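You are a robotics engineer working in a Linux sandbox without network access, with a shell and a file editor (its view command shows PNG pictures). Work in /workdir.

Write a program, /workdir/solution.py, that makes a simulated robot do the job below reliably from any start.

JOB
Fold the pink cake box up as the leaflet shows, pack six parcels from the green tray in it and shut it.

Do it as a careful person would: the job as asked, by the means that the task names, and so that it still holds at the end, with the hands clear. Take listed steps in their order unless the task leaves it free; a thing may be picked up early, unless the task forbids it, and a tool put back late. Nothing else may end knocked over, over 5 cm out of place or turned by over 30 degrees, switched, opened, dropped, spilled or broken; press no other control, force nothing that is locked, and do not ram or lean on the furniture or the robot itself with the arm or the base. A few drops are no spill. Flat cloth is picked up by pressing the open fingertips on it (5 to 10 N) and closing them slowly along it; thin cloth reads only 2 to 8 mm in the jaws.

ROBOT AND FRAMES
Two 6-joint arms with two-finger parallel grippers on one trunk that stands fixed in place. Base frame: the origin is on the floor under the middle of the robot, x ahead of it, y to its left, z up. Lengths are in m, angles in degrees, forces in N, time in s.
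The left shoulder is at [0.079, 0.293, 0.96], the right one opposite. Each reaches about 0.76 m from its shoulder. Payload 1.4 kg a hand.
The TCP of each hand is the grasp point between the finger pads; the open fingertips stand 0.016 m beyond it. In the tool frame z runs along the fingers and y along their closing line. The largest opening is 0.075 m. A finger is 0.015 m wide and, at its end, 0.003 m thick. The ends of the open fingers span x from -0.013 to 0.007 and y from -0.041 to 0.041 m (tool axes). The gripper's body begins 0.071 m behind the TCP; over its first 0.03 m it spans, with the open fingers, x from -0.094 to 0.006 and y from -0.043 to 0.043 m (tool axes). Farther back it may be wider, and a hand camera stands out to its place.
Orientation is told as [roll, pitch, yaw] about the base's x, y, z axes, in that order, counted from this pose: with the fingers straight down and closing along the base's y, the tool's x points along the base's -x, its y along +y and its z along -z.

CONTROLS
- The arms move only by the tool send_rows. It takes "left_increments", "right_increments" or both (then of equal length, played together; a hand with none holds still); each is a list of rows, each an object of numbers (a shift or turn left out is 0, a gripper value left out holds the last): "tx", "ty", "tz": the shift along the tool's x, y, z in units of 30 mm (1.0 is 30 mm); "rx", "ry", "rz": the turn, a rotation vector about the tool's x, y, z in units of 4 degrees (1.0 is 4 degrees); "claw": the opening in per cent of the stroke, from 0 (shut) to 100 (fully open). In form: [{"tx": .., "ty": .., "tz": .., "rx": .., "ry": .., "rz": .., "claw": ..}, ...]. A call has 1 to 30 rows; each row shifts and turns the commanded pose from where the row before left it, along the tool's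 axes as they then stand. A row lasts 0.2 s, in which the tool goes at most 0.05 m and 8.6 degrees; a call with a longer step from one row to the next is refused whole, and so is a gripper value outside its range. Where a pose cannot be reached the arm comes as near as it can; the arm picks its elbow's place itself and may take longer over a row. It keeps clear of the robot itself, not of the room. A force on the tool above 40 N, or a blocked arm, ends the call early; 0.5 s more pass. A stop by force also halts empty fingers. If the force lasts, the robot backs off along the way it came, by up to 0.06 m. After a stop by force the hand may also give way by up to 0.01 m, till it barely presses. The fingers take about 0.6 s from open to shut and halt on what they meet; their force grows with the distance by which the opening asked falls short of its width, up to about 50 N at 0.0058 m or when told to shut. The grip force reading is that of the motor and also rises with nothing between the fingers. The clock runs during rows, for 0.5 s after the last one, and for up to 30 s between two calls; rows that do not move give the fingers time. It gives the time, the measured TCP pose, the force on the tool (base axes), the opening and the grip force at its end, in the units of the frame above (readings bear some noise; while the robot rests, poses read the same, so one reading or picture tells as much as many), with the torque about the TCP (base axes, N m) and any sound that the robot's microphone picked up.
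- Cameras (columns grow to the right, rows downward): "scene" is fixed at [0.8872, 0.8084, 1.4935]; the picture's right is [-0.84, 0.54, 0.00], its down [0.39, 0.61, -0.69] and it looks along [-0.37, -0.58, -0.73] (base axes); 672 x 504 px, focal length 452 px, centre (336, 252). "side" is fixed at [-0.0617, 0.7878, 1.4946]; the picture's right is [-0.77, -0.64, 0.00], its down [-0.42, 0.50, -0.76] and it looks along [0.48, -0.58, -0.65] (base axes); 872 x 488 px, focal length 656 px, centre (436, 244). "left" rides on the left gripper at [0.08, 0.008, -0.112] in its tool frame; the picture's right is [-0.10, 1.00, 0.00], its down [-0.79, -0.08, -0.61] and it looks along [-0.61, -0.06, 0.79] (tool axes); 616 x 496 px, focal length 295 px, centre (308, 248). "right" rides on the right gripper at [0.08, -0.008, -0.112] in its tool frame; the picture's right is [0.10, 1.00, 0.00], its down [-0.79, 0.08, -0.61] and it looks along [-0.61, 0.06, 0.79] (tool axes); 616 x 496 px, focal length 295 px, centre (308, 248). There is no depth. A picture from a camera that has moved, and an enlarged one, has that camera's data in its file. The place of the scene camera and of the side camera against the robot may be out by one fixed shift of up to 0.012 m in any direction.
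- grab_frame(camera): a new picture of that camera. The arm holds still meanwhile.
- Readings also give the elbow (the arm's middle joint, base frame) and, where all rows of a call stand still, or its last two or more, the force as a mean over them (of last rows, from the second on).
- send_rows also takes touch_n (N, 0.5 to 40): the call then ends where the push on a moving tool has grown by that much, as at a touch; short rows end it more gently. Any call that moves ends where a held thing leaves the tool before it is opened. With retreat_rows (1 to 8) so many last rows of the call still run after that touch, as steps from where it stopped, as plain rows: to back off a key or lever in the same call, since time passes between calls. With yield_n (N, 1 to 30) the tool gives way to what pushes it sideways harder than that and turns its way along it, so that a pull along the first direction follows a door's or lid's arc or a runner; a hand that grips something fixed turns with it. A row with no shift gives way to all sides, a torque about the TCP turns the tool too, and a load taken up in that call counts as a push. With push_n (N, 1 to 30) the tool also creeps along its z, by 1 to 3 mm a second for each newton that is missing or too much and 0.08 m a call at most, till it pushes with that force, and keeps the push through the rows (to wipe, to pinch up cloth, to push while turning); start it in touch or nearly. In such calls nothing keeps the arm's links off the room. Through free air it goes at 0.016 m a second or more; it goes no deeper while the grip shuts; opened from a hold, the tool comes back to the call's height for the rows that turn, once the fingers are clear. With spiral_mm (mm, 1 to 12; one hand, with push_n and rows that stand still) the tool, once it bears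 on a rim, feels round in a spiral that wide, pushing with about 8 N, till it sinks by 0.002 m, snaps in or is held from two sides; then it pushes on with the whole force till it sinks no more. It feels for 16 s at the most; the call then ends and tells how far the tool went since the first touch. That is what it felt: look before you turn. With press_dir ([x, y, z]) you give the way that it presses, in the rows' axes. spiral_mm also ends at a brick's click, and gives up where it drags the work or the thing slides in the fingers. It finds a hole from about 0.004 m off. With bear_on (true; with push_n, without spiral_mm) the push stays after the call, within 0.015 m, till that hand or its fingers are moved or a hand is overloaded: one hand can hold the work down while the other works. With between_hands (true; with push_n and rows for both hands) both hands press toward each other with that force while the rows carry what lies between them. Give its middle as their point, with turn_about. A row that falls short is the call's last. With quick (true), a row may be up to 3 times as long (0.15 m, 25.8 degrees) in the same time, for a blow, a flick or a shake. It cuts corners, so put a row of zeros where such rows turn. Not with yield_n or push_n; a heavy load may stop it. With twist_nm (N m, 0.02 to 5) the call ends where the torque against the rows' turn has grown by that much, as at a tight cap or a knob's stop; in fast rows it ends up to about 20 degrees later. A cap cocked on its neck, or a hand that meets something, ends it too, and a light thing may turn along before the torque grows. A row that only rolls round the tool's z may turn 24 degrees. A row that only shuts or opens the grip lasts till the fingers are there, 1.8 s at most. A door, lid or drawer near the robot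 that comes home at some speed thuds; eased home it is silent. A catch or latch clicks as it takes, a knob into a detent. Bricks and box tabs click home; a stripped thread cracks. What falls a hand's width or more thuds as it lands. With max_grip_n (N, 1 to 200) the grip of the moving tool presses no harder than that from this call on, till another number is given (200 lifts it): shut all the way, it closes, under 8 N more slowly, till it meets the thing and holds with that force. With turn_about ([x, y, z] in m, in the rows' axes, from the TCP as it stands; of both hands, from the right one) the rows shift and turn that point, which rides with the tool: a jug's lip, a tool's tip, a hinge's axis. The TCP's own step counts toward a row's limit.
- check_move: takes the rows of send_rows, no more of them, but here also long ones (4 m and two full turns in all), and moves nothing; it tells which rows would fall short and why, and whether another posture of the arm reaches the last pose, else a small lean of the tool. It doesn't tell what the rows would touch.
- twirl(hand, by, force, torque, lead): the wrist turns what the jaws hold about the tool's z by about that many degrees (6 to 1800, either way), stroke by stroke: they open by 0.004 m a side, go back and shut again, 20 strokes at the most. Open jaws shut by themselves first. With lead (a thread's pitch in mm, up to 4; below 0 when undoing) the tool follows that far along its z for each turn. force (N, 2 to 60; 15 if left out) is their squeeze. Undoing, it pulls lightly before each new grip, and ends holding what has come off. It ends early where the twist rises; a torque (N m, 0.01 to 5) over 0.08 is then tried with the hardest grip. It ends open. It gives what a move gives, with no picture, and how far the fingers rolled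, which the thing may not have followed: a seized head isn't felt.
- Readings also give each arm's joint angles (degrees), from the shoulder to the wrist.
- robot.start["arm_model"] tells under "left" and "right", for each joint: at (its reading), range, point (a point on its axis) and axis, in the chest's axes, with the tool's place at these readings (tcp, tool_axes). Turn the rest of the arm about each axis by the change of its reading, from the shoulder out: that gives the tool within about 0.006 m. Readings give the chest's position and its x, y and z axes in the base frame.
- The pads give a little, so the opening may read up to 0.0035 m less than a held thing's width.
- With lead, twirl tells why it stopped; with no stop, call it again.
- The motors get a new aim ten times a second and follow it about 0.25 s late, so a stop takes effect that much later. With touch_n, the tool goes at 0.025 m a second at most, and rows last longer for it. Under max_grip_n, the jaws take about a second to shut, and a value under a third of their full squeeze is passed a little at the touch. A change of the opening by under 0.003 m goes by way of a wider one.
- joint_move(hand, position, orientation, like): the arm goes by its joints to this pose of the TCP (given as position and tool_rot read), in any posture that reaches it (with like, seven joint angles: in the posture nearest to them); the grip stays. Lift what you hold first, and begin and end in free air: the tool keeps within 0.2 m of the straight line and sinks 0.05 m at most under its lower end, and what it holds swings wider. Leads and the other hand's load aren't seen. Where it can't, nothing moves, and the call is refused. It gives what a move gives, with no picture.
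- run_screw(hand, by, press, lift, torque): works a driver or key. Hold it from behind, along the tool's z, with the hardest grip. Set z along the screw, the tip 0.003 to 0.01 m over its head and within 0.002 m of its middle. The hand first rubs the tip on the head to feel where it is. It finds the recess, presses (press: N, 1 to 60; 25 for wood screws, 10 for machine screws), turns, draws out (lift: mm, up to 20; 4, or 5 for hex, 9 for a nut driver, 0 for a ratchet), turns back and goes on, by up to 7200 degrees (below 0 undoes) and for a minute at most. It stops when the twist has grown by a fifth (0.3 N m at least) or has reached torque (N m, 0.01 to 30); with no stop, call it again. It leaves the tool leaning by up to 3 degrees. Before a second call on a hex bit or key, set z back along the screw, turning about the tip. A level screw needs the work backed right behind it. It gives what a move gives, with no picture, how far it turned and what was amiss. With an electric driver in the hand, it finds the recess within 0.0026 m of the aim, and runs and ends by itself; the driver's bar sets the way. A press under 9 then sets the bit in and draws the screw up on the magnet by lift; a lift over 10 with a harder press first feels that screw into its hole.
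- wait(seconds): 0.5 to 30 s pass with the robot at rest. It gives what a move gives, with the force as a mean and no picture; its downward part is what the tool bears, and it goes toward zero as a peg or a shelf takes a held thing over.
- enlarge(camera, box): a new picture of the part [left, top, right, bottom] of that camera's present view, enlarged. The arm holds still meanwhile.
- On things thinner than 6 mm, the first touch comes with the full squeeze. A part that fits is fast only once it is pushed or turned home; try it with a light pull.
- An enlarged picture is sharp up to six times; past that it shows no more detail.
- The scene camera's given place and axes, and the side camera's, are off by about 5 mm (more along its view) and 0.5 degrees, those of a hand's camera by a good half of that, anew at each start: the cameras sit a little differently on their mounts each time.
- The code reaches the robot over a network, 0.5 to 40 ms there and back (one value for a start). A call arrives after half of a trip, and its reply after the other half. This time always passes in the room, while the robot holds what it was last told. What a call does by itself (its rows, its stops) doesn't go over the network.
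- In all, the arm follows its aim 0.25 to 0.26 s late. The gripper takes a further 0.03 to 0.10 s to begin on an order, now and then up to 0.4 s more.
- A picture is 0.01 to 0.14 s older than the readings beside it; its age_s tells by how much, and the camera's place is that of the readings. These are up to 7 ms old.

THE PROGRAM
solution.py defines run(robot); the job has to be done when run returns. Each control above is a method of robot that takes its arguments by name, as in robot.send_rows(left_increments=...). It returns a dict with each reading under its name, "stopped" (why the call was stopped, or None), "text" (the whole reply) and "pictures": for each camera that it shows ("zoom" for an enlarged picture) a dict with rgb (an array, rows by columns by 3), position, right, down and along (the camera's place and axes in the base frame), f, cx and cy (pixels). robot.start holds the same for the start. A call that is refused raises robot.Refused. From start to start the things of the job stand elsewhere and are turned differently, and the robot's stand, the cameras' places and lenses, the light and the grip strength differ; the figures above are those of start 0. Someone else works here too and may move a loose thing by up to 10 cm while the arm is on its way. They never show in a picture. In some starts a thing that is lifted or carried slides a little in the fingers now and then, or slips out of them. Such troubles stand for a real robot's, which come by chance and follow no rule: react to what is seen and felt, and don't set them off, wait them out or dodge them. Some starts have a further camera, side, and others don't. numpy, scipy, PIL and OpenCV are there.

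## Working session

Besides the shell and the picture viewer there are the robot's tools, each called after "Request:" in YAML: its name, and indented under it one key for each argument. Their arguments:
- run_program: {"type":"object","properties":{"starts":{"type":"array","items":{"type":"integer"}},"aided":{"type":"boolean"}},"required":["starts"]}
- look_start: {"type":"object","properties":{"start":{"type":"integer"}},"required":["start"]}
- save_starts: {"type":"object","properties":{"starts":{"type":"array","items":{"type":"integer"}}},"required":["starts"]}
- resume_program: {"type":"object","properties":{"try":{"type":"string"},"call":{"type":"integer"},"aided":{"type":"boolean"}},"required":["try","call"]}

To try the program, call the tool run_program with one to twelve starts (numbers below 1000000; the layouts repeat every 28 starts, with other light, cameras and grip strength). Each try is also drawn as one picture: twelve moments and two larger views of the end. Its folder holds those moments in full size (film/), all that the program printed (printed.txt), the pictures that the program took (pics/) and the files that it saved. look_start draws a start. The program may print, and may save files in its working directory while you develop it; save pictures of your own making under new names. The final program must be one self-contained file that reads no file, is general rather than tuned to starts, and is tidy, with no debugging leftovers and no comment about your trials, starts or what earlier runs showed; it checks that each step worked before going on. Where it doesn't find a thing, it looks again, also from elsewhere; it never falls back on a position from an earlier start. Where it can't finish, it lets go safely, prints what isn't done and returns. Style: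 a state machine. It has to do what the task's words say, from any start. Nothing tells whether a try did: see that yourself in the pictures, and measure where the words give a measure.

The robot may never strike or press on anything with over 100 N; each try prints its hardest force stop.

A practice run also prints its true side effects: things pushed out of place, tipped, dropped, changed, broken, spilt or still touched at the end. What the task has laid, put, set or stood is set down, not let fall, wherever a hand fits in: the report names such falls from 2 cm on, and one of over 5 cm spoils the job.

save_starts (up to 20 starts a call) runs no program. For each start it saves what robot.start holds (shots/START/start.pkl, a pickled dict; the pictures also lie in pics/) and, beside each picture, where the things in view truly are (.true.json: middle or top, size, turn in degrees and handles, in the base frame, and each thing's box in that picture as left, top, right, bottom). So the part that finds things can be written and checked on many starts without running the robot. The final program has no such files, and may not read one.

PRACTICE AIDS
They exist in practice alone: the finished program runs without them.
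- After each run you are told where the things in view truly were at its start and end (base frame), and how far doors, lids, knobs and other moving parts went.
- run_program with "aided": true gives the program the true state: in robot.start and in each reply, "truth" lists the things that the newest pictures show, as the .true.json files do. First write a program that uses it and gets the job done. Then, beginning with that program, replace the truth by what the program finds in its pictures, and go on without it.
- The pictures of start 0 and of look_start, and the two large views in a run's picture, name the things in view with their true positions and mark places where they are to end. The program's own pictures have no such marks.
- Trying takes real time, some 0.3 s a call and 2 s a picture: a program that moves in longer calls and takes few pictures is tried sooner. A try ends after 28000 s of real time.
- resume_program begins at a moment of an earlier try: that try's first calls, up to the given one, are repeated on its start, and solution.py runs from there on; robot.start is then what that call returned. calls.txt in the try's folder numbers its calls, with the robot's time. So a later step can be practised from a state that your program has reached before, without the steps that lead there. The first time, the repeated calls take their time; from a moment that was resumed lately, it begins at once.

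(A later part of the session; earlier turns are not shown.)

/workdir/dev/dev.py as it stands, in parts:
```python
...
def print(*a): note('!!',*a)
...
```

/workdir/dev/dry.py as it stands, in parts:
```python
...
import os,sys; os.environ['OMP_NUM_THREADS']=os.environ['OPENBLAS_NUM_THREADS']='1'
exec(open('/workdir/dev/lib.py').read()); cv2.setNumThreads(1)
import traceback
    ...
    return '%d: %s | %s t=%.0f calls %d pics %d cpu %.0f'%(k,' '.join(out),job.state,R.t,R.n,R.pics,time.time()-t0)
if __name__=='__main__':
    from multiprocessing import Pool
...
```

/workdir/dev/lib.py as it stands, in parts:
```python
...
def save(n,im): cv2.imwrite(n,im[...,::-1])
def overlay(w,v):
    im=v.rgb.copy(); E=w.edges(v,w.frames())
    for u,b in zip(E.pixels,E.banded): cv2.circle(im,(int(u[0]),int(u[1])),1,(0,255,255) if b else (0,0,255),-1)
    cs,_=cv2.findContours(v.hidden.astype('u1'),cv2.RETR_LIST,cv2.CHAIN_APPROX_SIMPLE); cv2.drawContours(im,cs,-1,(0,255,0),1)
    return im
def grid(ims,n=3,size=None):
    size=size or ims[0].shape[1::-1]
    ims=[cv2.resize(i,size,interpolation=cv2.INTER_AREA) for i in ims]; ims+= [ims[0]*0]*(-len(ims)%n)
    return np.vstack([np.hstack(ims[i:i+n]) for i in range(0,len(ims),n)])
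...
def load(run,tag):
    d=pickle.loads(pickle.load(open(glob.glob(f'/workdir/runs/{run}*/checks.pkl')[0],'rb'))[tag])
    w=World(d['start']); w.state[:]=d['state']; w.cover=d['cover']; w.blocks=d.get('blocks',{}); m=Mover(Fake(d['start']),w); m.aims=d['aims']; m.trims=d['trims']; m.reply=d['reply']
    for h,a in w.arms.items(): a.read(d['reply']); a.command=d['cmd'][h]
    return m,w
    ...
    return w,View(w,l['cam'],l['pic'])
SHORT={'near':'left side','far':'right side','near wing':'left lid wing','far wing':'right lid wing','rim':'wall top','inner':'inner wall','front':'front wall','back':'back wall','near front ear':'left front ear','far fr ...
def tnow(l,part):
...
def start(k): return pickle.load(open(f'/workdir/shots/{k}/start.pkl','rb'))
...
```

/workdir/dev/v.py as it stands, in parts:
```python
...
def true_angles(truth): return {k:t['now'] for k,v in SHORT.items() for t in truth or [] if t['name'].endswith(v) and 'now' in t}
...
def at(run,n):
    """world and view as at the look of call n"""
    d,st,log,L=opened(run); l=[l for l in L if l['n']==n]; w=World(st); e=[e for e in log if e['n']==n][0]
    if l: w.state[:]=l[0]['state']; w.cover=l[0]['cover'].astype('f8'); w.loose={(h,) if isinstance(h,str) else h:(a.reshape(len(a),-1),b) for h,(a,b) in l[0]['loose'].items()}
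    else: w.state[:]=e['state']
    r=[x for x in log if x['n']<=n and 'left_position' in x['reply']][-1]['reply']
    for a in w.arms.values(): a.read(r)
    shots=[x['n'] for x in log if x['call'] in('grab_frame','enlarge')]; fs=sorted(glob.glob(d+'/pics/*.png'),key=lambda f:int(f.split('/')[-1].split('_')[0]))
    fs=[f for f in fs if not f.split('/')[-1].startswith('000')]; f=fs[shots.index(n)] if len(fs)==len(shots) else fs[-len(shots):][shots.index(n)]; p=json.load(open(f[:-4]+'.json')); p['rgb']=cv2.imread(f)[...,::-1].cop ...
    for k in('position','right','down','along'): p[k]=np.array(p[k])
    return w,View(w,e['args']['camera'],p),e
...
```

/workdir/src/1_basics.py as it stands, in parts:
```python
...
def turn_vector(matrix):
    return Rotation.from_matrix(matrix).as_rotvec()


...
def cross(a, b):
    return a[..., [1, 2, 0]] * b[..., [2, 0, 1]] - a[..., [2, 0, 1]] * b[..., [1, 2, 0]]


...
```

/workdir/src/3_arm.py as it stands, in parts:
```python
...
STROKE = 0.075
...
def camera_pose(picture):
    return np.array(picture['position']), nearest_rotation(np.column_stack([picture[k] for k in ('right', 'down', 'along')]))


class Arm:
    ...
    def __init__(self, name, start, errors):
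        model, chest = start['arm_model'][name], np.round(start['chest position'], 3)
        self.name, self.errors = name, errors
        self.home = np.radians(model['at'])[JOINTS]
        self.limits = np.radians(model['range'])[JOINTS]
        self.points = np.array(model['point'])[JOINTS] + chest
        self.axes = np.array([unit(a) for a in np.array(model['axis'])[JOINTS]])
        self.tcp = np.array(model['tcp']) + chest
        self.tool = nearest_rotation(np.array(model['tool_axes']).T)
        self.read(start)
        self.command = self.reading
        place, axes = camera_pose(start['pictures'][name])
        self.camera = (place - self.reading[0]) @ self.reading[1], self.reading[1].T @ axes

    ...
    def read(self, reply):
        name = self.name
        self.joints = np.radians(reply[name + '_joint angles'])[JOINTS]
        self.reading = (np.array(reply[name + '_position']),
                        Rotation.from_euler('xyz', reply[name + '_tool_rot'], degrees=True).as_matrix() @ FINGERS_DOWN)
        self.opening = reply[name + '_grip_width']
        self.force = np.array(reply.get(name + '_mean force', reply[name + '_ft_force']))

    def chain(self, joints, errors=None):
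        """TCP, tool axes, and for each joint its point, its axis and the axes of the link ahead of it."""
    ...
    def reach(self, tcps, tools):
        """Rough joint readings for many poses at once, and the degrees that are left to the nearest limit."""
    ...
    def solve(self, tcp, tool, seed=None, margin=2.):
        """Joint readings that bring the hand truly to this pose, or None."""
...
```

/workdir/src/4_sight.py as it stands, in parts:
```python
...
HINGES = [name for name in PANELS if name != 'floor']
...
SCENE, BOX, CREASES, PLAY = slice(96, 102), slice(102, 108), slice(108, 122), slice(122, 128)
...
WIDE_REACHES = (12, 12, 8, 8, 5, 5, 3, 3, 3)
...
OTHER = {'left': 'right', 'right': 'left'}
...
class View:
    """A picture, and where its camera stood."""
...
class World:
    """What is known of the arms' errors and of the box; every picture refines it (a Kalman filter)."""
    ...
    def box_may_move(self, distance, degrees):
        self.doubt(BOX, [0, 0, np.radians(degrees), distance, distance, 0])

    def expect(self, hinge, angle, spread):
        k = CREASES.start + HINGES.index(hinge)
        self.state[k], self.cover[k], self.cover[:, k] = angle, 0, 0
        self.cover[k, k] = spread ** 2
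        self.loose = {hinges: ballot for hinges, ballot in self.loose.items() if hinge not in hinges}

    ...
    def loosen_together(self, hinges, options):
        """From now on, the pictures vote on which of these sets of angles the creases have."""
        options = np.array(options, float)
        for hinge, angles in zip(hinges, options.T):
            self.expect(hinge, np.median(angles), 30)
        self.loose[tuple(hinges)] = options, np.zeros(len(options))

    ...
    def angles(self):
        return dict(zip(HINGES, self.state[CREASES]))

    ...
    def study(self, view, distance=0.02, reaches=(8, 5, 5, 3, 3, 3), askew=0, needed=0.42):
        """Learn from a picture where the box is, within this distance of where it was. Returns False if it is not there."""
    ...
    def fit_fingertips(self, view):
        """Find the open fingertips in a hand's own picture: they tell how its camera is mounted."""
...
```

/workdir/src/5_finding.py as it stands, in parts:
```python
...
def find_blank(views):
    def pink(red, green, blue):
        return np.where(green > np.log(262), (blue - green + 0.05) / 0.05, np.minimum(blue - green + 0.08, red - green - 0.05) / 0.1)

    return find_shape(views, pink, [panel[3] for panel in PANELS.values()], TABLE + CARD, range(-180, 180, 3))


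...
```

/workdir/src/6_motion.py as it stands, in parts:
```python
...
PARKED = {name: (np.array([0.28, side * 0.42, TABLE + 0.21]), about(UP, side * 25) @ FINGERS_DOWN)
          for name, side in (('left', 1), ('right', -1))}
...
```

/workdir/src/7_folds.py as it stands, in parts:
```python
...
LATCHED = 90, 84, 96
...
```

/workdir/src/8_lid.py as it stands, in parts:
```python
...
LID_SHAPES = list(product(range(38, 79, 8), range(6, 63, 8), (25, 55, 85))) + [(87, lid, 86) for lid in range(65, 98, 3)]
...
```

View /tmp/a.png

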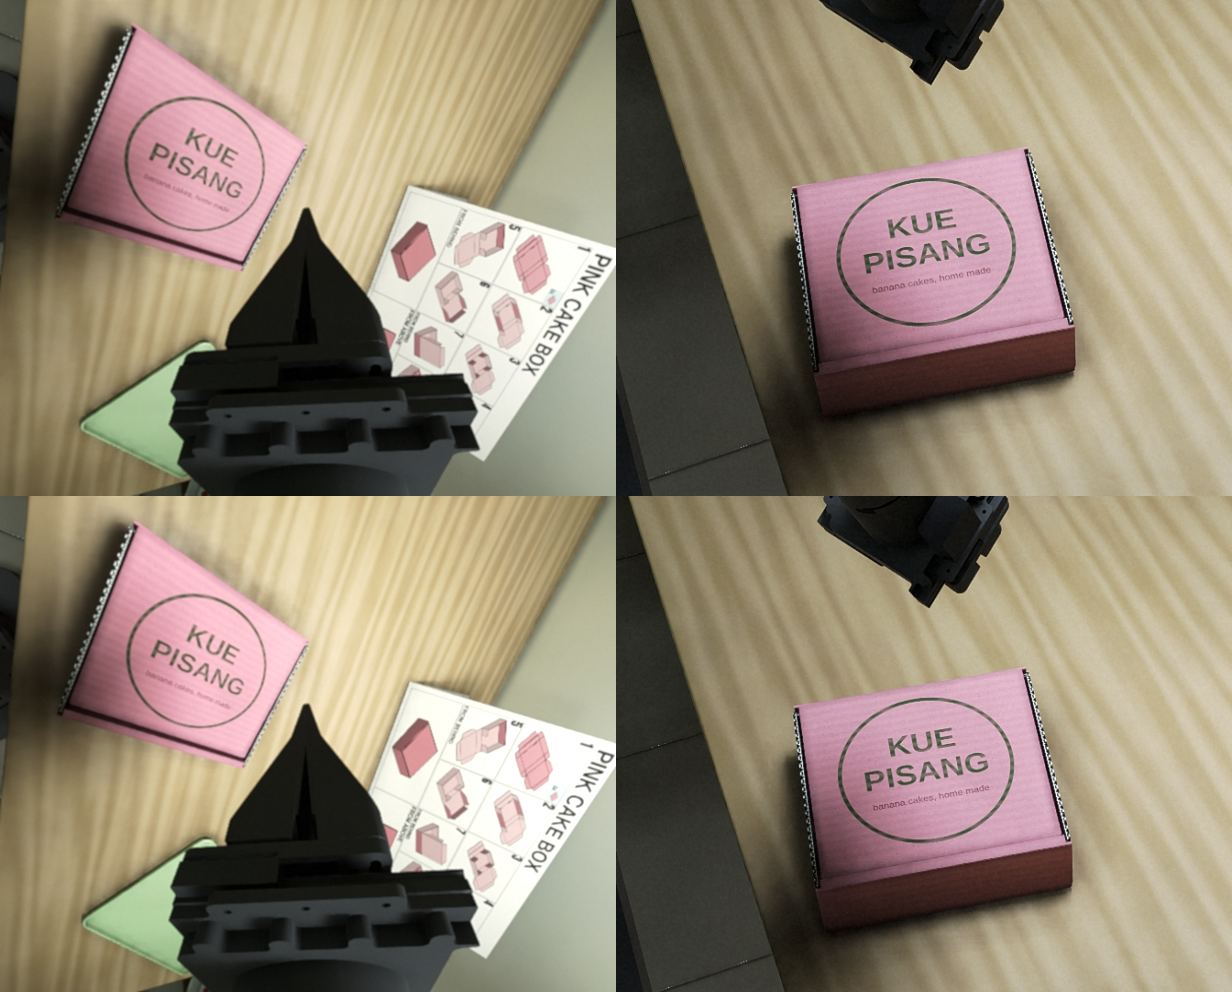

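```bash
cd /workdir; cat runs/079_start178/pics/956_left.json; cat > /tmp/l1.py <<'E'
__name__='x'
exec(open('/workdir/dev/v.py').read())
for d in sorted(glob.glob('/workdir/runs/07[5678]_start*')):
    try: st,pics,log,L=pickle.load(open(d+'/log.pkl','rb'))
    except Exception: continue
    E=[e for e in log if any(x[0]=='leave' for x in e['where'])]
    S=[e for e in log if any(x[0]=='shut' for x in e['where'])]
    if E and S:
        a=dict(zip(HINGES,E[0]['state'][CREASES])); T=true_angles(S[-1]['reply'].get('truth'))
        print(d[-12:],'back %.0f lid %.0f tuck %.0f'%(a['back'],a['lid'],a['tuck']),'sum %.0f'%(a['back']+a['lid']),'true lid',T.get('lid'),'looks',[e['n'] for e in S if e['call'] in('grab_frame','enlarge')])
E
timeout 300 python3 /tmp/l1.py
```

```text
{"position": [0.3404, 0.2903, 1.0951], "right": [0.8502, 0.3017, 0.4315], "down": [0.1383, -0.9187, 0.3698], "along": [0.5081, -0.2547, -0.8228], "f": 294.8, "cx": 308.0, "cy": 248.0, "age_s": 0.032}075_start100 back 89 lid 85 tuck 86 sum 174 true lid 94.3 looks [734, 756, 757]
075_start102 back 88 lid 89 tuck 86 sum 177 true lid 94.2 looks [806, 829, 830]
075_start103 back 88 lid 90 tuck 86 sum 177 true lid 94.6 looks [799, 821, 822]
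075_start104 back 87 lid 91 tuck 86 sum 177 true lid 94.3 looks [791, 814, 815]
075_start106 back 87 lid 85 tuck 86 sum 172 true lid 94.7 looks [827, 850, 851]
075_start110 back 86 lid 94 tuck 86 sum 180 true lid 94.5 looks [857, 879, 880]
/075_start92 back 87 lid 93 tuck 86 sum 180 true lid 94.7 looks [730, 753, 754]
/075_start98 back 87 lid 89 tuck 86 sum 176 true lid 94.2 looks [875, 898, 899]
076_start115 back 87 lid 91 tuck 86 sum 177 true lid 93.7 looks [839, 862, 863]
076_start116 back 87 lid 94 tuck 86 sum 181 true lid 94.7 looks [933, 956, 957]
076_start117 back 88 lid 93 tuck 86 sum 180 true lid 94.4 looks [1050, 1074, 1075]
076_start120 back 87 lid 90 tuck 86 sum 178 true lid 94.1 looks [843, 867, 868]
076_start136 back 88 lid 92 tuck 86 sum 180 true lid 94.1 looks [1013, 1035, 1036]
076_start137 back 88 lid 94 tuck 86 sum 182 true lid 94.4 looks [756, 779, 780]
076_start138 back 86 lid 90 tuck 86 sum 177 true lid 93.8 looks [1060, 1083, 1084]
076_start139 back 87 lid 93 tuck 86 sum 180 true lid 94.5 looks [877, 900, 901]
077_start140 back 89 lid 88 tuck 86 sum 176 true lid 94.2 looks [843, 865, 866]
077_start146 back 88 lid 92 tuck 86 sum 180 true lid 94.1 looks [783, 807, 808]
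077_start147 back 88 lid 89 tuck 86 sum 177 true lid 94.7 looks [686, 709, 710]
077_start149 back 87 lid 90 tuck 86 sum 177 true lid 94.6 looks [730, 752, 753]
077_start150 back 87 lid 91 tuck 86 sum 177 true lid 94.1 looks [842, 865, 866]
077_start151 back 86 lid 89 tuck 87 sum 175 true lid 94.2 looks [810, 832, 833]
077_start152 back 87 lid 92 tuck 86 sum 179 true lid 94.4 looks [751, 773, 774]
077_start153 back 87 lid 94 tuck 86 sum 181 true lid 94.5 looks [759, 781, 782]
077_start155 back 87 lid 91 tuck 86 sum 179 true lid 94.2 looks [826, 849, 850]
077_start157 back 88 lid 90 tuck 86 sum 178 true lid 94.4 looks [751, 774, 775]
077_start161 back 87 lid 89 tuck 86 sum 176 true lid 94.5 looks [807, 830, 831]
078_start163 back 88 lid 90 tuck 86 sum 177 true lid 94.7 looks [842, 865, 866]
```

Request:
save_starts:
  starts: [178]

```text
shots/178: start.pkl, pics/000_scene.true.json, pics/000_right.true.json, pics/000_left.true.json, pics/000_side.true.json
```

```bash
cd /workdir; cat > /tmp/l2.py <<'E'
exec(open('/workdir/dev/lib.py').read())
import os
def pic(f):
    p=json.load(open(f[:-4]+'.json')); p['rgb']=cv2.imread(f)[...,::-1].copy()
    for k in('position','right','down','along'): p[k]=np.array(p[k])
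    return p
def put_arm(arm,p,opening):
    place,axes=camera_pose(p); tool=axes@arm.camera[1].T; tcp=place-tool@arm.camera[0]
    j=arm.reach(tcp,tool)[0]
    for _ in range(50):
        P,A,pts,ax,_=arm.chain(j); miss=np.r_[tcp-P,.2*turn_vector(tool@A.T)]
        S=np.vstack([cross(ax,P-pts).T,.2*ax.T]); j=j+np.linalg.solve(S.T@S+1e-7*np.eye(6),S.T@miss)
    arm.joints,arm.reading,arm.opening=j,(tcp,tool),opening
def park(w,h):
    a=w.arms[h]; a.joints=a.solve(*PARKED[h]); a.reading=a.chain(a.joints)[:2]
def calibrated(k,run):
    st=start(k); w=World(st); fs=sorted(glob.glob(run+'/pics/*.png'),key=lambda f:int(f.split('/')[-1].split('_')[0])); fs=[f for f in fs if '/000_' not in f]
    views={c:View(w,c,p) for c,p in st['pictures'].items()}; own=[views[c] for c in('scene','left','right')]
    place,yaw,_=find_blank(own); w.box_lie=*place[:2],yaw; w.box_may_move(.015,4); w.study(views['scene'],0,WIDE_REACHES)
    for h,ff in (('left',fs[:4]),('right',fs[4:8])):
        park(w,OTHER[h]); good=0
        for f in ff:
            put_arm(w.arms[h],pic(f),STROKE); v=View(w,h,pic(f))
            if good<2: w.fit_fingertips(v)
            good+=w.study(v,0,WIDE_REACHES,max(7-4*good,0))
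    park(w,'right'); return w,fs
if __name__=='__main__':
    run='/workdir/runs/079_start178'; w,fs=calibrated(178,run); print(w.box_lie)
    w.box_lie=w.box_lie-[.439,.249,8]+[.399,.233,-10]
    for h in HINGES: w.expect(h,{'near wing':94,'far wing':94,'rim':LATCHED[1],'inner':LATCHED[2]}.get(h,90),2)
    w.box_may_move(.002,.5)
    w.loosen_together(('back','lid','tuck'),LID_SHAPES); ims=[]
    for n,f in (('left','956_left'),('scene','957_zoom')):
        p=pic(run+'/pics/'+f+'.png')
        if n=='left': put_arm(w.arms[n],p,0.)
        v=View(w,n,p); print(w.study(v,.12,needed=.6) if n=='left' else w.study(v,0),w.box_lie,{k:round(a) for k,a in w.angles.items()})
        o,vo=w.loose[('back','lid','tuck')]; print(dict(zip(o[-11:,1],vo[-11:].round()))); ims.append(overlay(w,v))
    save('/tmp/a.png',grid(ims,2,(616,496)))
E
timeout 300 python3 /tmp/l2.py | sed 's/np.float64//g'
```

```text
[0.45 0.24 7.44]
True [  0.41   0.23 -10.05] {'front': 90, 'rim': 84, 'inner': 96, 'back': 88, 'lid': 93, 'tuck': 86, 'far': 93, 'far front ear': 90, 'far back ear': 90, 'far wing': 94, 'near': 91, 'near front ear': 90, 'near back ear': 90, 'near wing': 94}
{(65.0): (-46.0), (68.0): (-32.0), (71.0): (-25.0), (74.0): (-19.0), (77.0): (-19.0), (80.0): (-26.0), (83.0): (-25.0), (86.0): (-11.0), (89.0): (-1.0), (92.0): (0.0), (95.0): (-19.0)}
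True [  0.41   0.23 -10.21] {'front': 90, 'rim': 84, 'inner': 96, 'back': 88, 'lid': 93, 'tuck': 86, 'far': 93, 'far front ear': 90, 'far back ear': 90, 'far wing': 94, 'near': 91, 'near front ear': 90, 'near back ear': 90, 'near wing': 94}
{(65.0): (-57.0), (68.0): (-38.0), (71.0): (-27.0), (74.0): (-17.0), (77.0): (-15.0), (80.0): (-20.0), (83.0): (-16.0), (86.0): (-4.0), (89.0): (-1.0), (92.0): (0.0), (95.0): (-31.0)}
```

View /tmp/a.png

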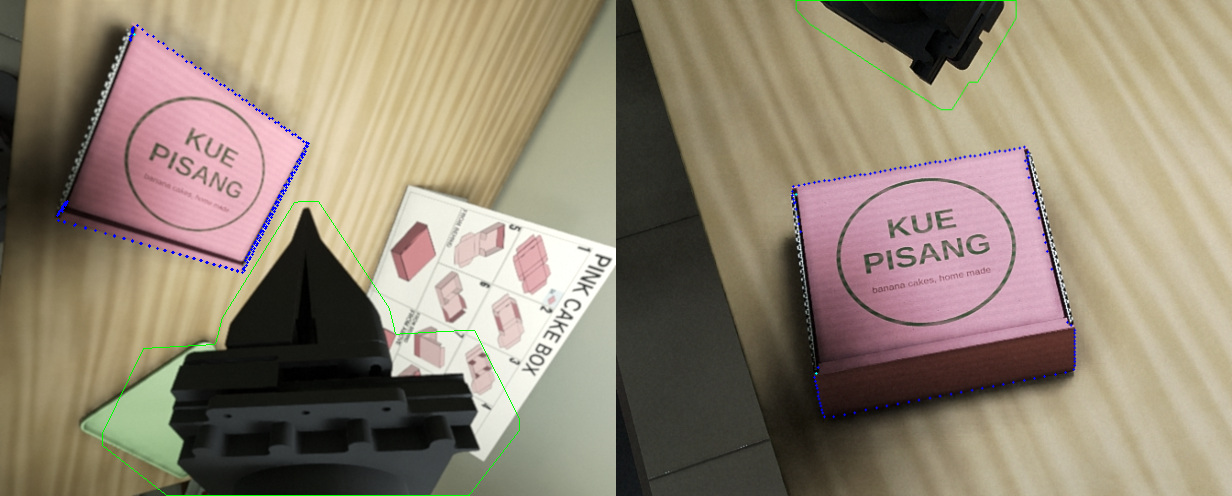

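```bash
cd /workdir; cat > /tmp/s1.py <<'E'
exec(open('/workdir/dev/lib.py').read())
R=sorted(glob.glob('/workdir/runs/%s_start*'%sys.argv[1])); ims=[]
for r in R:
    im=cv2.imread(sorted(glob.glob(r+'/film/*'))[-1])[...,::-1].copy(); cv2.putText(im,r[-3:],(10,40),0,1.3,(255,255,0),3); ims.append(im)
save('/tmp/a.png',grid(ims,4,(400,300)))
ims=[]
for r in R:
    fs=sorted(glob.glob(r+'/pics/*.png'),key=lambda f:int(f.split('/')[-1].split('_')[0]))
    def score(f):
        im=cv2.imread(f)[...,::-1].astype(int); pink=((im[...,0]+im[...,2]-2*im[...,1])>35).astype('u1'); 
        if pink.sum()<500: return 0
        n,l,s,_=cv2.connectedComponentsWithStats(pink); k=1+s[1:,4].argmax(); h=np.zeros_like(pink); cv2.fillConvexPoly(h,cv2.convexHull(np.argwhere(l==k)[:,::-1].astype('i4')),1)
        return ((im[...,1]>im[...,0]+6)&(im[...,1]>im[...,2]+12)&(h>0)).sum()
    last=[f for f in fs if f.endswith('left.png') and json.load(open(f[:-4]+'.json'))['position'][2]>.9 and json.load(open(f[:-4]+'.json'))['position'][1]>.1]
    last=[f for f in last[-22:] if score(f)>5000][-1]
    im=cv2.imread(last)[...,::-1].copy(); cv2.putText(im,r[-3:]+' '+last.split('/')[-1][:4],(10,480),0,1.3,(255,255,0),3); ims.append(im)
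save('/tmp/b.png',grid(ims,4,(400,320)))
E
timeout 200 python3 /tmp/s1.py 079
```

```text
(no output)
```

View /tmp/a.png

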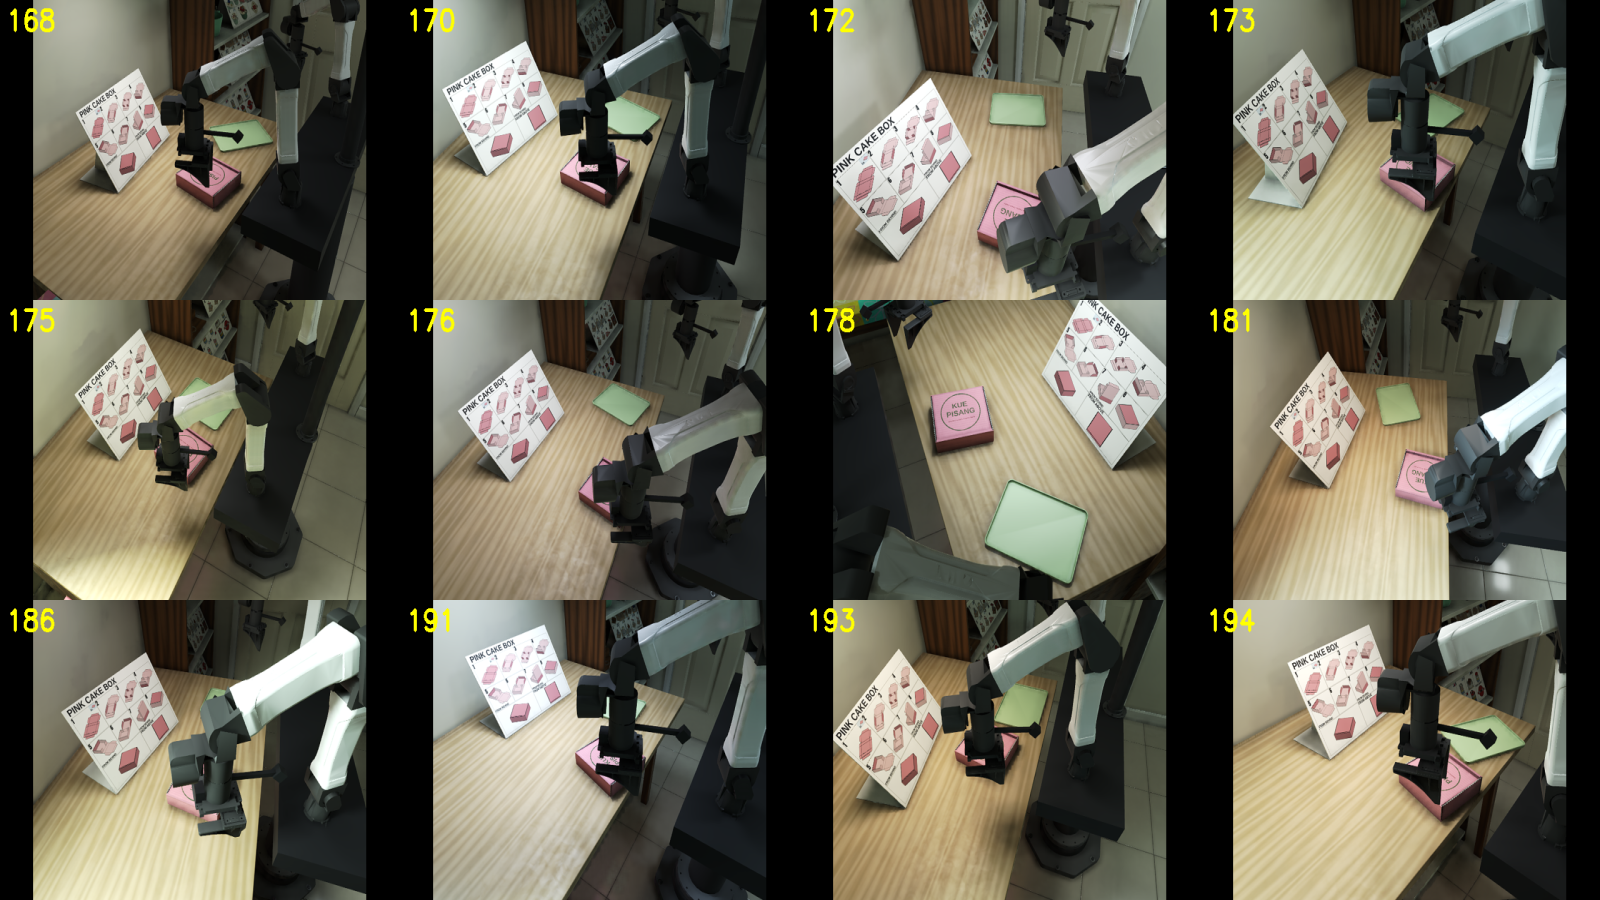

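View /tmp/b.png

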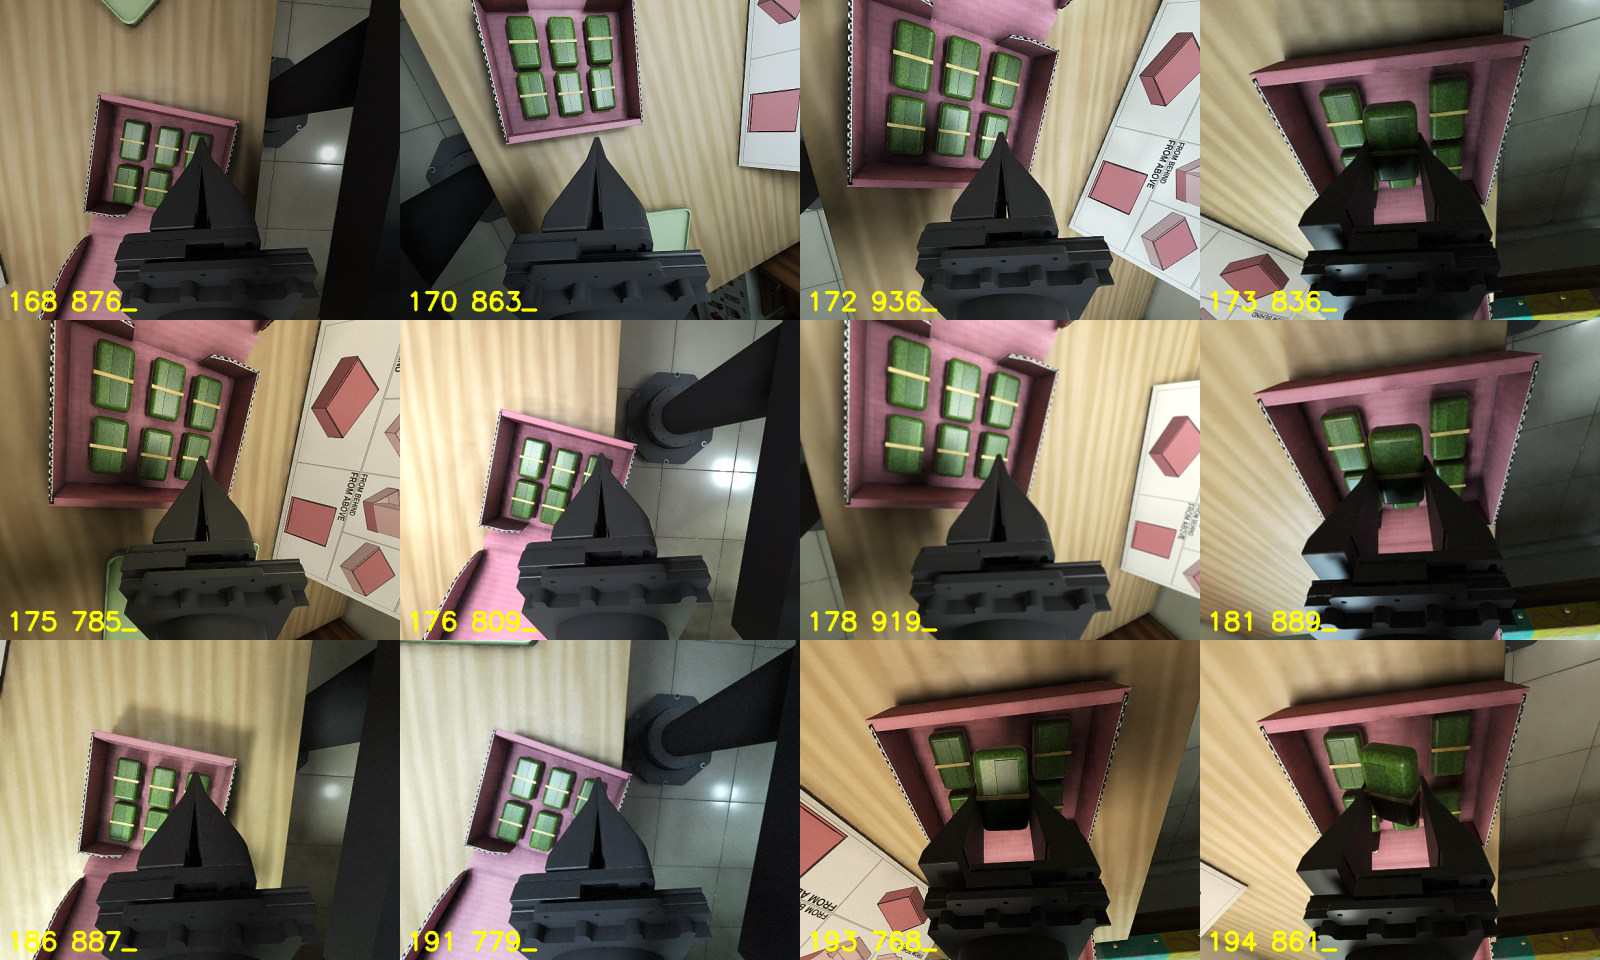

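```bash
cd /workdir; cat src/9z_job.py
```

```text
# ---------------------------------------------------------------- the job
PATIENCE = 8
EARS = ['near front ear', 'far front ear', 'far back ear', 'near back ear']
VIEWPOINTS = {'left': [mm(-90, 40, 280), mm(-110, 0, 210), mm(-40, 130, 210), mm(-40, -40, 190)],
              'right': [mm(-60, -170, 270), mm(-90, -130, 210), mm(0, -190, 200), mm(-40, -100, 190)]}
PACKING = 'count', 'lay_flat', 'take', 'put'
# What is left to do when a state does not get through.
STEPS = {'survey': 'find the box', 'calibrate': 'find the box', 'near_side': 'fold the side walls', 'far_side': 'fold the side walls',
         'ears': 'fold the ears in', 'front': 'fold the front wall', 'latch': 'lock the inner wall', 'lid_flaps': 'fold the lid\'s flaps',
         'back': 'fold the back wall', **dict.fromkeys(PACKING, 'pack the parcels'), 'shut': 'shut the lid'}


class Job:
    """The state machine: each state is a method that does a step, checks it and names the next state."""

    def __init__(self, robot):
        self.world = World(robot.start)
        self.mover = Mover(robot, self.world)
        self.state, self.interrupted, self.setbacks = 'survey', None, Counter()
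        self.tray = self.hold = self.stray = None
        self.turned_ears, self.waiting, self.packed = set(), [], set()

    def step(self):
        try:
            self.state = getattr(self, self.state)()
        except (Trouble, self.mover.robot.Refused) as trouble:
            if self.state in ('give_up', 'leave'):
                self.state = 'leave' if self.state == 'give_up' else 'done'
                return
            if self.state != 'recover':
                self.interrupted = self.state
            self.setbacks[self.interrupted] += 1
            self.state = 'recover' if self.setbacks[self.interrupted] <= PATIENCE else 'give_up'
            print(f'Trying to {STEPS[self.interrupted]}: {trouble}')

    # -------- finding things
    def survey(self):
        """Find the blank, the tray and the table's edge roughly; at a second try, from other places."""
        world, mover, tries = self.world, self.mover, sum(self.setbacks.values())
        views = {camera: View(world, camera, picture) for camera, picture in mover.robot.start['pictures'].items()}
        if tries:
            for hand, y in (('left', 0.2), ('right', -0.2)):
                table = level_grid((0.3, y - 0.2), (0.65, y + 0.25), 0.1, TABLE).reshape(-1, 3)
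                views[hand] = mover.peer(hand, np.array([0.3, y * (0.8 + 0.3 * (tries % 3)), TABLE + 0.36]), table)
            views['scene'] = mover.view('scene')
        own = [views[camera] for camera in ('scene', 'left', 'right')]
        (place, yaw, blank_match), (*self.tray, tray_match) = find_blank(own), find_tray(own)
        if min(blank_match, tray_match) < 0.5:
            raise Trouble('the blank or the tray is not to be seen')
        world.box_lie = *place[:2], yaw
        world.box_may_move(0.015, 4)
        world.study(views['scene'], 0, WIDE_REACHES)
        edge = find_table_edge([view for view in views.values() if view.arm is None], place)
        world.table_edge = place[0] - 0.14 if edge is None else edge
        self.mark_tray()
        free = max(world.outline()[:, 0].max(), self.tray[0][0] + 0.15, 0.59) + 0.02
        leaning = about([0, 1, 0], 27)
        world.blocks['beyond'] = np.array([free, 0, TABLE]) + leaning @ [0.3, 0, 0], leaning, np.array([0.3, 1, 0.5])
        return 'calibrate'

    def mark_tray(self):
        place, yaw = self.tray
        self.world.blocks['tray'] = np.r_[place[:2], TABLE], about(UP, yaw), np.r_[TRAY[:2] / 2, 0.023]

    def calibrate(self):
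        """Pictures of the flat blank in unlike postures tell how each arm differs from its readings."""
        world, mover = self.world, self.mover
        for hand, eyes in VIEWPOINTS.items():
            mover.park(OTHER[hand])
            tools, good = [], 0
            for eye in eyes:
                view = mover.peer(hand, world.box_place + eye, world.in_room(EDGE_PLACE[::8]), tools, STROKE)
                tools.append(mover.aim(hand)[1])
                if good < 2:
                    world.fit_fingertips(view)
                good += world.study(view, 0, WIDE_REACHES, max(7 - 4 * good, 0))
            if good < 3:
                raise Trouble(f'the {hand} hand does not see the blank well')
        self.see_tray()
        mover.park('right')
        return 'near_side'

    def see_tray(self):
        view = self.peer_at('right', self.tray[0], 0.13)
        *tray, match = find_tray([view])
        if match > 0.6:
            self.tray = tray
        self.mark_tray()

    def peer_at(self, hand, middle, reach, unlike=()):
        """A picture of the table's top about a point."""
        targets = level_grid(middle[:2] - reach, middle[:2] + 1.1 * reach, reach / 2, TABLE).reshape(-1, 3)
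        eye = np.r_[middle[:2] - 0.04 * unit((middle - self.world.arms[hand].points[0])[:2]), TABLE + 0.17 + reach]
        return self.mover.peer(hand, eye, targets, unlike, 0.)

    def find_box(self):
        """Look where the box was; if it is not there, where the scene camera shows the most pink."""
        world, mover, lie, tools = self.world, self.mover, self.world.box_lie, []
        for height in (0.37, 0.4, 0.34, 0.42):
            view = mover.peer('left', world.in_room([-0.08, 0.04, height]), world.outline(), tools)
            tools.append(mover.aim('left')[1])
            if world.study(view, 0.12, needed=0.6):
                return mover.second_opinion()
            if len(tools) == 2:
                mover.park('left')
                world.search_table(mover.view('scene'))
                if lies_apart(lie, world.box_lie, 0.25, 90):
                    world.box_lie = lie
        world.box_lie = lie
        raise Trouble('the box is not to be found')

    # -------- folding
    @property
    def working_x(self):
        return max(0.4, self.world.table_edge + 0.093)

    def misplaced(self, goal, distance, degrees):
        return lies_apart(self.world.box_lie, goal, distance, degrees) or self.world.box_lie[0] < self.world.table_edge + 0.078

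    def square_up(self):
        """Bring the box to where both arms work on it best; after a setback more exactly, and then to a slightly different place."""
        world, setbacks = self.world, self.setbacks[self.state]
        goal = np.array([0.4, 0.22, -8]) + (self.working_x - 0.4) * np.array([1, 0.4, -120])
        goal += (clear_of_tray(world, goal, 0.04) - goal)[1] * np.array([0, 1, -90])
        goal = clear_of_tray(world, goal + (setbacks > 1) * np.array([0, 0.015, -6 * (-1) ** setbacks]), 0.04)
        if self.misplaced(goal, *((0.012, 3) if setbacks else (0.02, 5))):
            self.mover.park('right')
            slide_box(self.mover, goal)

    def draw_near(self):
        """The same for a blank that has no wall yet to be taken by."""
        for _ in range(4):
            _, y, yaw = self.world.box_lie
            goal = clear_of_tray(self.world, np.array([self.working_x, np.clip(y, 0.2, 0.3), yaw]), 0.02)
            if self.misplaced(goal, 0.025, 5):
                drag_blank(self.mover, goal)

    def near_side(self):
        self.raise_side('near')
        return 'far_side'

    def far_side(self):
        self.raise_side('far')
        return 'ears'

    def raise_side(self, wall):
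        """A side wall that leans outward would hold its ears too high for the front wall to close over them."""
        world = self.world
        if world.angles[wall] > 60:
            look_again(self.mover, wall)
        for _ in range(8):
            if world.angles[wall] >= 84:
                return world.expect(wall, world.angles[wall], 2)
            if world.angles['near'] < 8:
                self.draw_near()
            elif wall == 'far' or world.angles['near'] > 72 and self.setbacks[self.state]:
                self.square_up()
            if world.angles[wall] >= 36 and (plan := plan_crease(world, wall, 21 if world.angles[wall] < 72 else 24)):
                crease_wall(self.mover, wall, *plan)
            else:
                nip(self.mover, wall, fold_for(81))
        raise Trouble(f'the {wall} wall does not stay upright')

    def fold_flap(self, hinge, rest, least):
        """Nip a flap till it rests at the least angle; a stubborn one is allowed to fall short by a little."""
        world, goal, firm_nips = self.world, fold_for(rest), 0
        if world.angles[hinge] > STEEP:
            self.square_up()
            look_again(self.mover, hinge)
        for _ in range(12):
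            before = world.angles[hinge]
            if before > least - 2 * max(firm_nips - 1, 0):
                return world.expect(hinge, before, 2)
            self.square_up()
            nip(self.mover, hinge, goal)
            if before > STEEP and world.angles[hinge] > 72:
                goal, firm_nips = goal + 0.8 * (fold_for(rest) - fold_for(world.angles[hinge])), firm_nips + 1
        raise Trouble(f'the {hinge} flap does not stay up')

    def ears(self):
        for ear in EARS * 3:
            if ear not in self.turned_ears:
                self.square_up()
                turn_ear(self.mover, ear)
                if self.world.angles[ear] > 72:
                    self.turned_ears.add(ear)
        if len(self.turned_ears) < len(EARS):
            raise Trouble('an ear does not stay in')
        for ear in EARS:
            self.world.expect(ear, self.world.angles[ear], 2)
        return 'front'

    def front(self):
        """Raise the edge of the inner wall, and lift the whole front by it."""
        world, mover = self.world, self.mover
        if world.angles['front'] < 30:
            if world.angles['front'] < 6:
                self.fold_flap('inner', 40, 8)
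            self.square_up()
            lift_front(mover)
        if world.angles['front'] < 30:
            raise Trouble('the front does not stay up')
        return 'latch'

    def latch(self):
        """Each of the two tabs clicks as it goes home; a front that stands by itself is trusted only after more tries."""
        world, mover = self.world, self.mover
        if world.angles['front'] < 30:
            return 'front'
        if world.angles['front'] < 84:
            mover.clicks = 0
        if mover.clicks < 2:
            if self.setbacks['latch']:
                self.square_up()
            try:
                comb = roll_front(mover, propping_steps if world.angles['rim'] + world.angles['inner'] > 70 else rolling_steps)
                press_rim(mover, comb)
                mover.park('right')
                release_front(mover, comb.section)
            finally:
                world.loosen_together(('front', 'rim', 'inner'), FRONT_SHAPES)
            mover.look('left')
        if world.angles['front'] < 84 or mover.clicks < 2 and self.setbacks['latch'] < 2:
            raise Trouble('the tabs are not in their slots')
        for hinge, angle in zip(('front', 'rim', 'inner'), LATCHED):
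            world.expect(hinge, angle, 1)
        return 'lid_flaps'

    def lid_flaps(self):
        """The wings must lean in, or they would come down on the side walls; the tuck must not, for it holds the lid shut."""
        for hinge, rest, least in (('near wing', 96, 92), ('far wing', 96, 92), ('tuck', 64, 45)):
            self.fold_flap(hinge, rest, least)
        return 'back'

    def back(self):
        world, mover = self.world, self.mover
        self.square_up()
        if lid_slope(world) < 11:
            lift_lid(mover)
        if lid_slope(world) < 11:
            raise Trouble('the lid does not stay off the table')
        raise_back(mover)
        self.find_box()
        if lid_slope(world) < 33 or world.angles['back'] < 20:
            raise Trouble('the back wall does not stay up')
        world.expect('back', world.angles['back'], 5)
        return 'count'

    # -------- packing
    def level_at(self, place):
        """The height of the middle of a parcel that lies here: in the box, on the tray or on the bare table."""
        on_tray = (np.abs((place - self.tray[0]) @ about(UP, self.tray[1]))[:2] < TRAY[:2] / 2).all()
        return np.r_[place[:2], PARCEL_LEVEL if on_tray or self.in_box(place) else TABLE + PARCEL[2] / 2]

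    def in_box(self, place):
        return (np.abs(self.world.in_box(place)[:2]) < 0.09).all()

    def spot(self, k):
        return Parcel(self.level_at(self.world.in_room(SPOTS[k])), self.world.box_lie[2] + 90)

    def mark_parcels(self, but=None):
        world = self.world
        others = [self.spot(k) for k in self.packed] + [parcel for parcel in self.waiting if parcel is not but]
        world.blocks = {'beyond': world.blocks['beyond'], **dict(enumerate(map(parcel_block, others)))}

    def sort_out(self, sightings):
        """The packed spots at which a parcel is seen; and the other parcels, the surest first, each with whether it is sure."""
        seen, others = set(), []
        for place, yaw, quality in sorted(sightings, key=lambda sighting: -sighting[2]):
            there = {k for k in self.packed if np.linalg.norm(place - self.spot(k).place) < 0.018}
            seen |= there
            if not there and all(np.linalg.norm(place - parcel.place) > 0.025 for parcel, _ in others):
                free = not any(overlaps(place, parcel) for parcel in [*map(self.spot, self.packed), *(parcel for parcel, _ in others)])
                others.append((Parcel(self.level_at(place), yaw), quality * free))
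        return seen, [(parcel, quality > 0.85) for parcel, quality in sorted(others, key=lambda other: -other[1])]

    def count(self):
        """Find the six parcels: those that were set down on their spots in the box are packed, the others wait."""
        world, mover, views, sightings = self.world, self.mover, [], []
        places = [('right', self.tray[0], 0.15), ('right', (2 * self.tray[0] + world.in_room(RELAY)) / 3, 0.2),
                  ('left', world.in_room(RELAY / 2), 0.15), ('left', world.box_place, 0.08)]
        if self.packed:
            places.insert(0, places.pop())
        tools = {'left': [], 'right': []}
        for hand, middle, reach in places * 2:
            mover.park(OTHER[hand])
            views.append(self.peer_at(hand, middle, reach, tools[hand]))
            tools[hand].append(mover.aim(hand)[1])
            sightings += find_parcels(views[-1], np.r_[middle[:2], PARCEL_LEVEL], reach + 0.06)
            seen, others = self.sort_out(sightings)
            sure = sum(is_sure for _, is_sure in others)
            if len(seen) + sure * (self.interrupted not in PACKING) >= len(SPOTS):
                break
        else:
            self.check_lying(views, [*map(self.spot, seen), *(parcel for parcel, _ in others)])
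        self.packed -= set(list(self.packed - seen)[:max(len(self.packed) + sure - len(SPOTS), 0)])
        self.waiting = [parcel for parcel, _ in others[:len(SPOTS) - len(self.packed)]]
        if len(self.packed) == len(SPOTS):
            return 'shut'
        if not self.waiting:
            raise Trouble('a parcel is not to be found')
        return 'take'

    def check_lying(self, views, parcels):
        """A parcel that has slipped may lean or stand on end; it is then missed, or the least sure of those found."""
        world, known = self.world, parcels[:len(SPOTS) - 1]
        ends = np.array([self.tray[0], world.box_place])[:, :2]
        low, high = np.maximum(ends.min(0) - 0.16, [world.table_edge + 0.01, -1]), ends.max(0) + 0.16
        grid = np.vstack([level_grid(low, high, 0.006, TABLE + height) for height in (0.012, 0.03)])
        if stray := find_stray(views, list(map(parcel_block, known)), grid):
            self.stray, self.waiting = stray, known
            raise Trouble('a parcel does not lie flat')

    def lay_flat(self):
        world, stray, self.stray = self.world, self.stray, None
        self.mark_parcels()
        spots = [world.in_room(RELAY + mm(x, -10, 0)) for x in (0, 60, -40)]
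        spot = max(spots, key=lambda spot: min([0.08] + [np.linalg.norm(parcel.place - spot) for parcel in self.waiting]))
        for hand in ('left', 'right'):
            if plan := plan_righting(world, hand, *stray, spot):
                self.mover.park(OTHER[hand])
                right_parcel(self.mover, hand, *plan)
                return 'count'
        raise Trouble('a parcel cannot be laid flat')

    def goal_for(self, hold):
        """Where a hand sets its parcel down: the left one in the box, the right one within the left one's reach."""
        world = self.world
        if hold.hand == 'left':
            free = [k for k in range(len(SPOTS)) if k not in self.packed]
            return next((self.spot(k) for k in free if plan_put(world, self.spot(k), Hold('left'), 0)), self.spot(free[0]))
        place = self.level_at(world.in_room(RELAY))
        away = place - world.arms['right'].points[0]
        return Parcel(place, np.degrees(np.arctan2(away[1], away[0])) + 90 * hold.lengthwise)

    def take(self):
        """The left hand takes a parcel that it reaches with ease; else the right one fetches one for it."""
        world = self.world
        self.waiting.sort(key=lambda parcel: np.linalg.norm(parcel.place - world.box_place))
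        for (hand, reach, pivot), parcel in product((('left', 0.5, 12), ('right', 0.8, 24), ('left', 0.65, 24)), self.waiting):
            self.mark_parcels(parcel)
            near = np.linalg.norm((parcel.place - world.arms[hand].points[1])[:2]) < reach
            if near and (hold := plan_hold(world, hand, parcel, self.goal_for, pivot)):
                self.mover.park(OTHER[hand])
                self.waiting = [other for other in self.waiting if other is not parcel]
                self.hold = take_parcel(self.mover, parcel, hold)
                return 'put'
        raise Trouble('no parcel can be taken')

    def put(self):
        world, mover, hold = self.world, self.mover, self.hold
        self.mark_parcels()
        goal = self.goal_for(hold)
        put_parcel(mover, goal, hold)
        self.hold = None
        if hold.hand == 'right':
            self.waiting.append(goal)
            return 'take'
        self.packed.add(min(range(len(SPOTS)), key=lambda k: np.linalg.norm(self.spot(k).place - goal.place)))
        return 'take' if self.waiting and len(self.packed) < len(SPOTS) else 'count'

    # -------- shutting, and leaving off
    def shut(self):
        world, mover = self.world, self.mover
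        self.mark_tray()
        mover.park('right')
        shut_lid(mover)
        mover.park('right')
        world.loosen_together(('back', 'lid', 'tuck'), LID_SHAPES)
        self.find_box()
        if world.angles['back'] + world.angles['lid'] < 168:
            raise Trouble('the lid does not stay down')
        return 'leave'

    def recover(self):
        """Let go, find the box again and take up the step that was interrupted."""
        mover = self.mover
        if self.hold and not has_parcel(mover, self.hold.hand):
            self.hold = None
        for hand in ('right', 'left'):
            mover.let_go(hand, bool(self.hold) and self.hold.hand == hand)
        if self.interrupted in ('survey', 'calibrate'):
            return 'survey'
        mover.withdraw()
        self.find_box()
        if self.interrupted in PACKING:
            return 'put' if self.hold else 'lay_flat' if self.stray else 'count'
        return self.interrupted

    def give_up(self):
        steps = list(dict.fromkeys(STEPS.values()))
        print('Not done:', ', '.join(steps[steps.index(STEPS[self.interrupted]):]))
        if self.hold:
            hand, pose = self.hold.hand, self.mover.aim(self.hold.hand)
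            self.mover.play({hand: self.mover.along_lines(hand, [raised(pose, TABLE + 0.015 - pose[0][2])])}, touch_n=12)
        return 'leave'

    def leave(self):
        for hand in ('right', 'left'):
            self.mover.let_go(hand)
            self.mover.park(hand, STROKE)
        return 'done'


def run(robot):
    job = Job(robot)
    while job.state != 'done':
        job.step()
```

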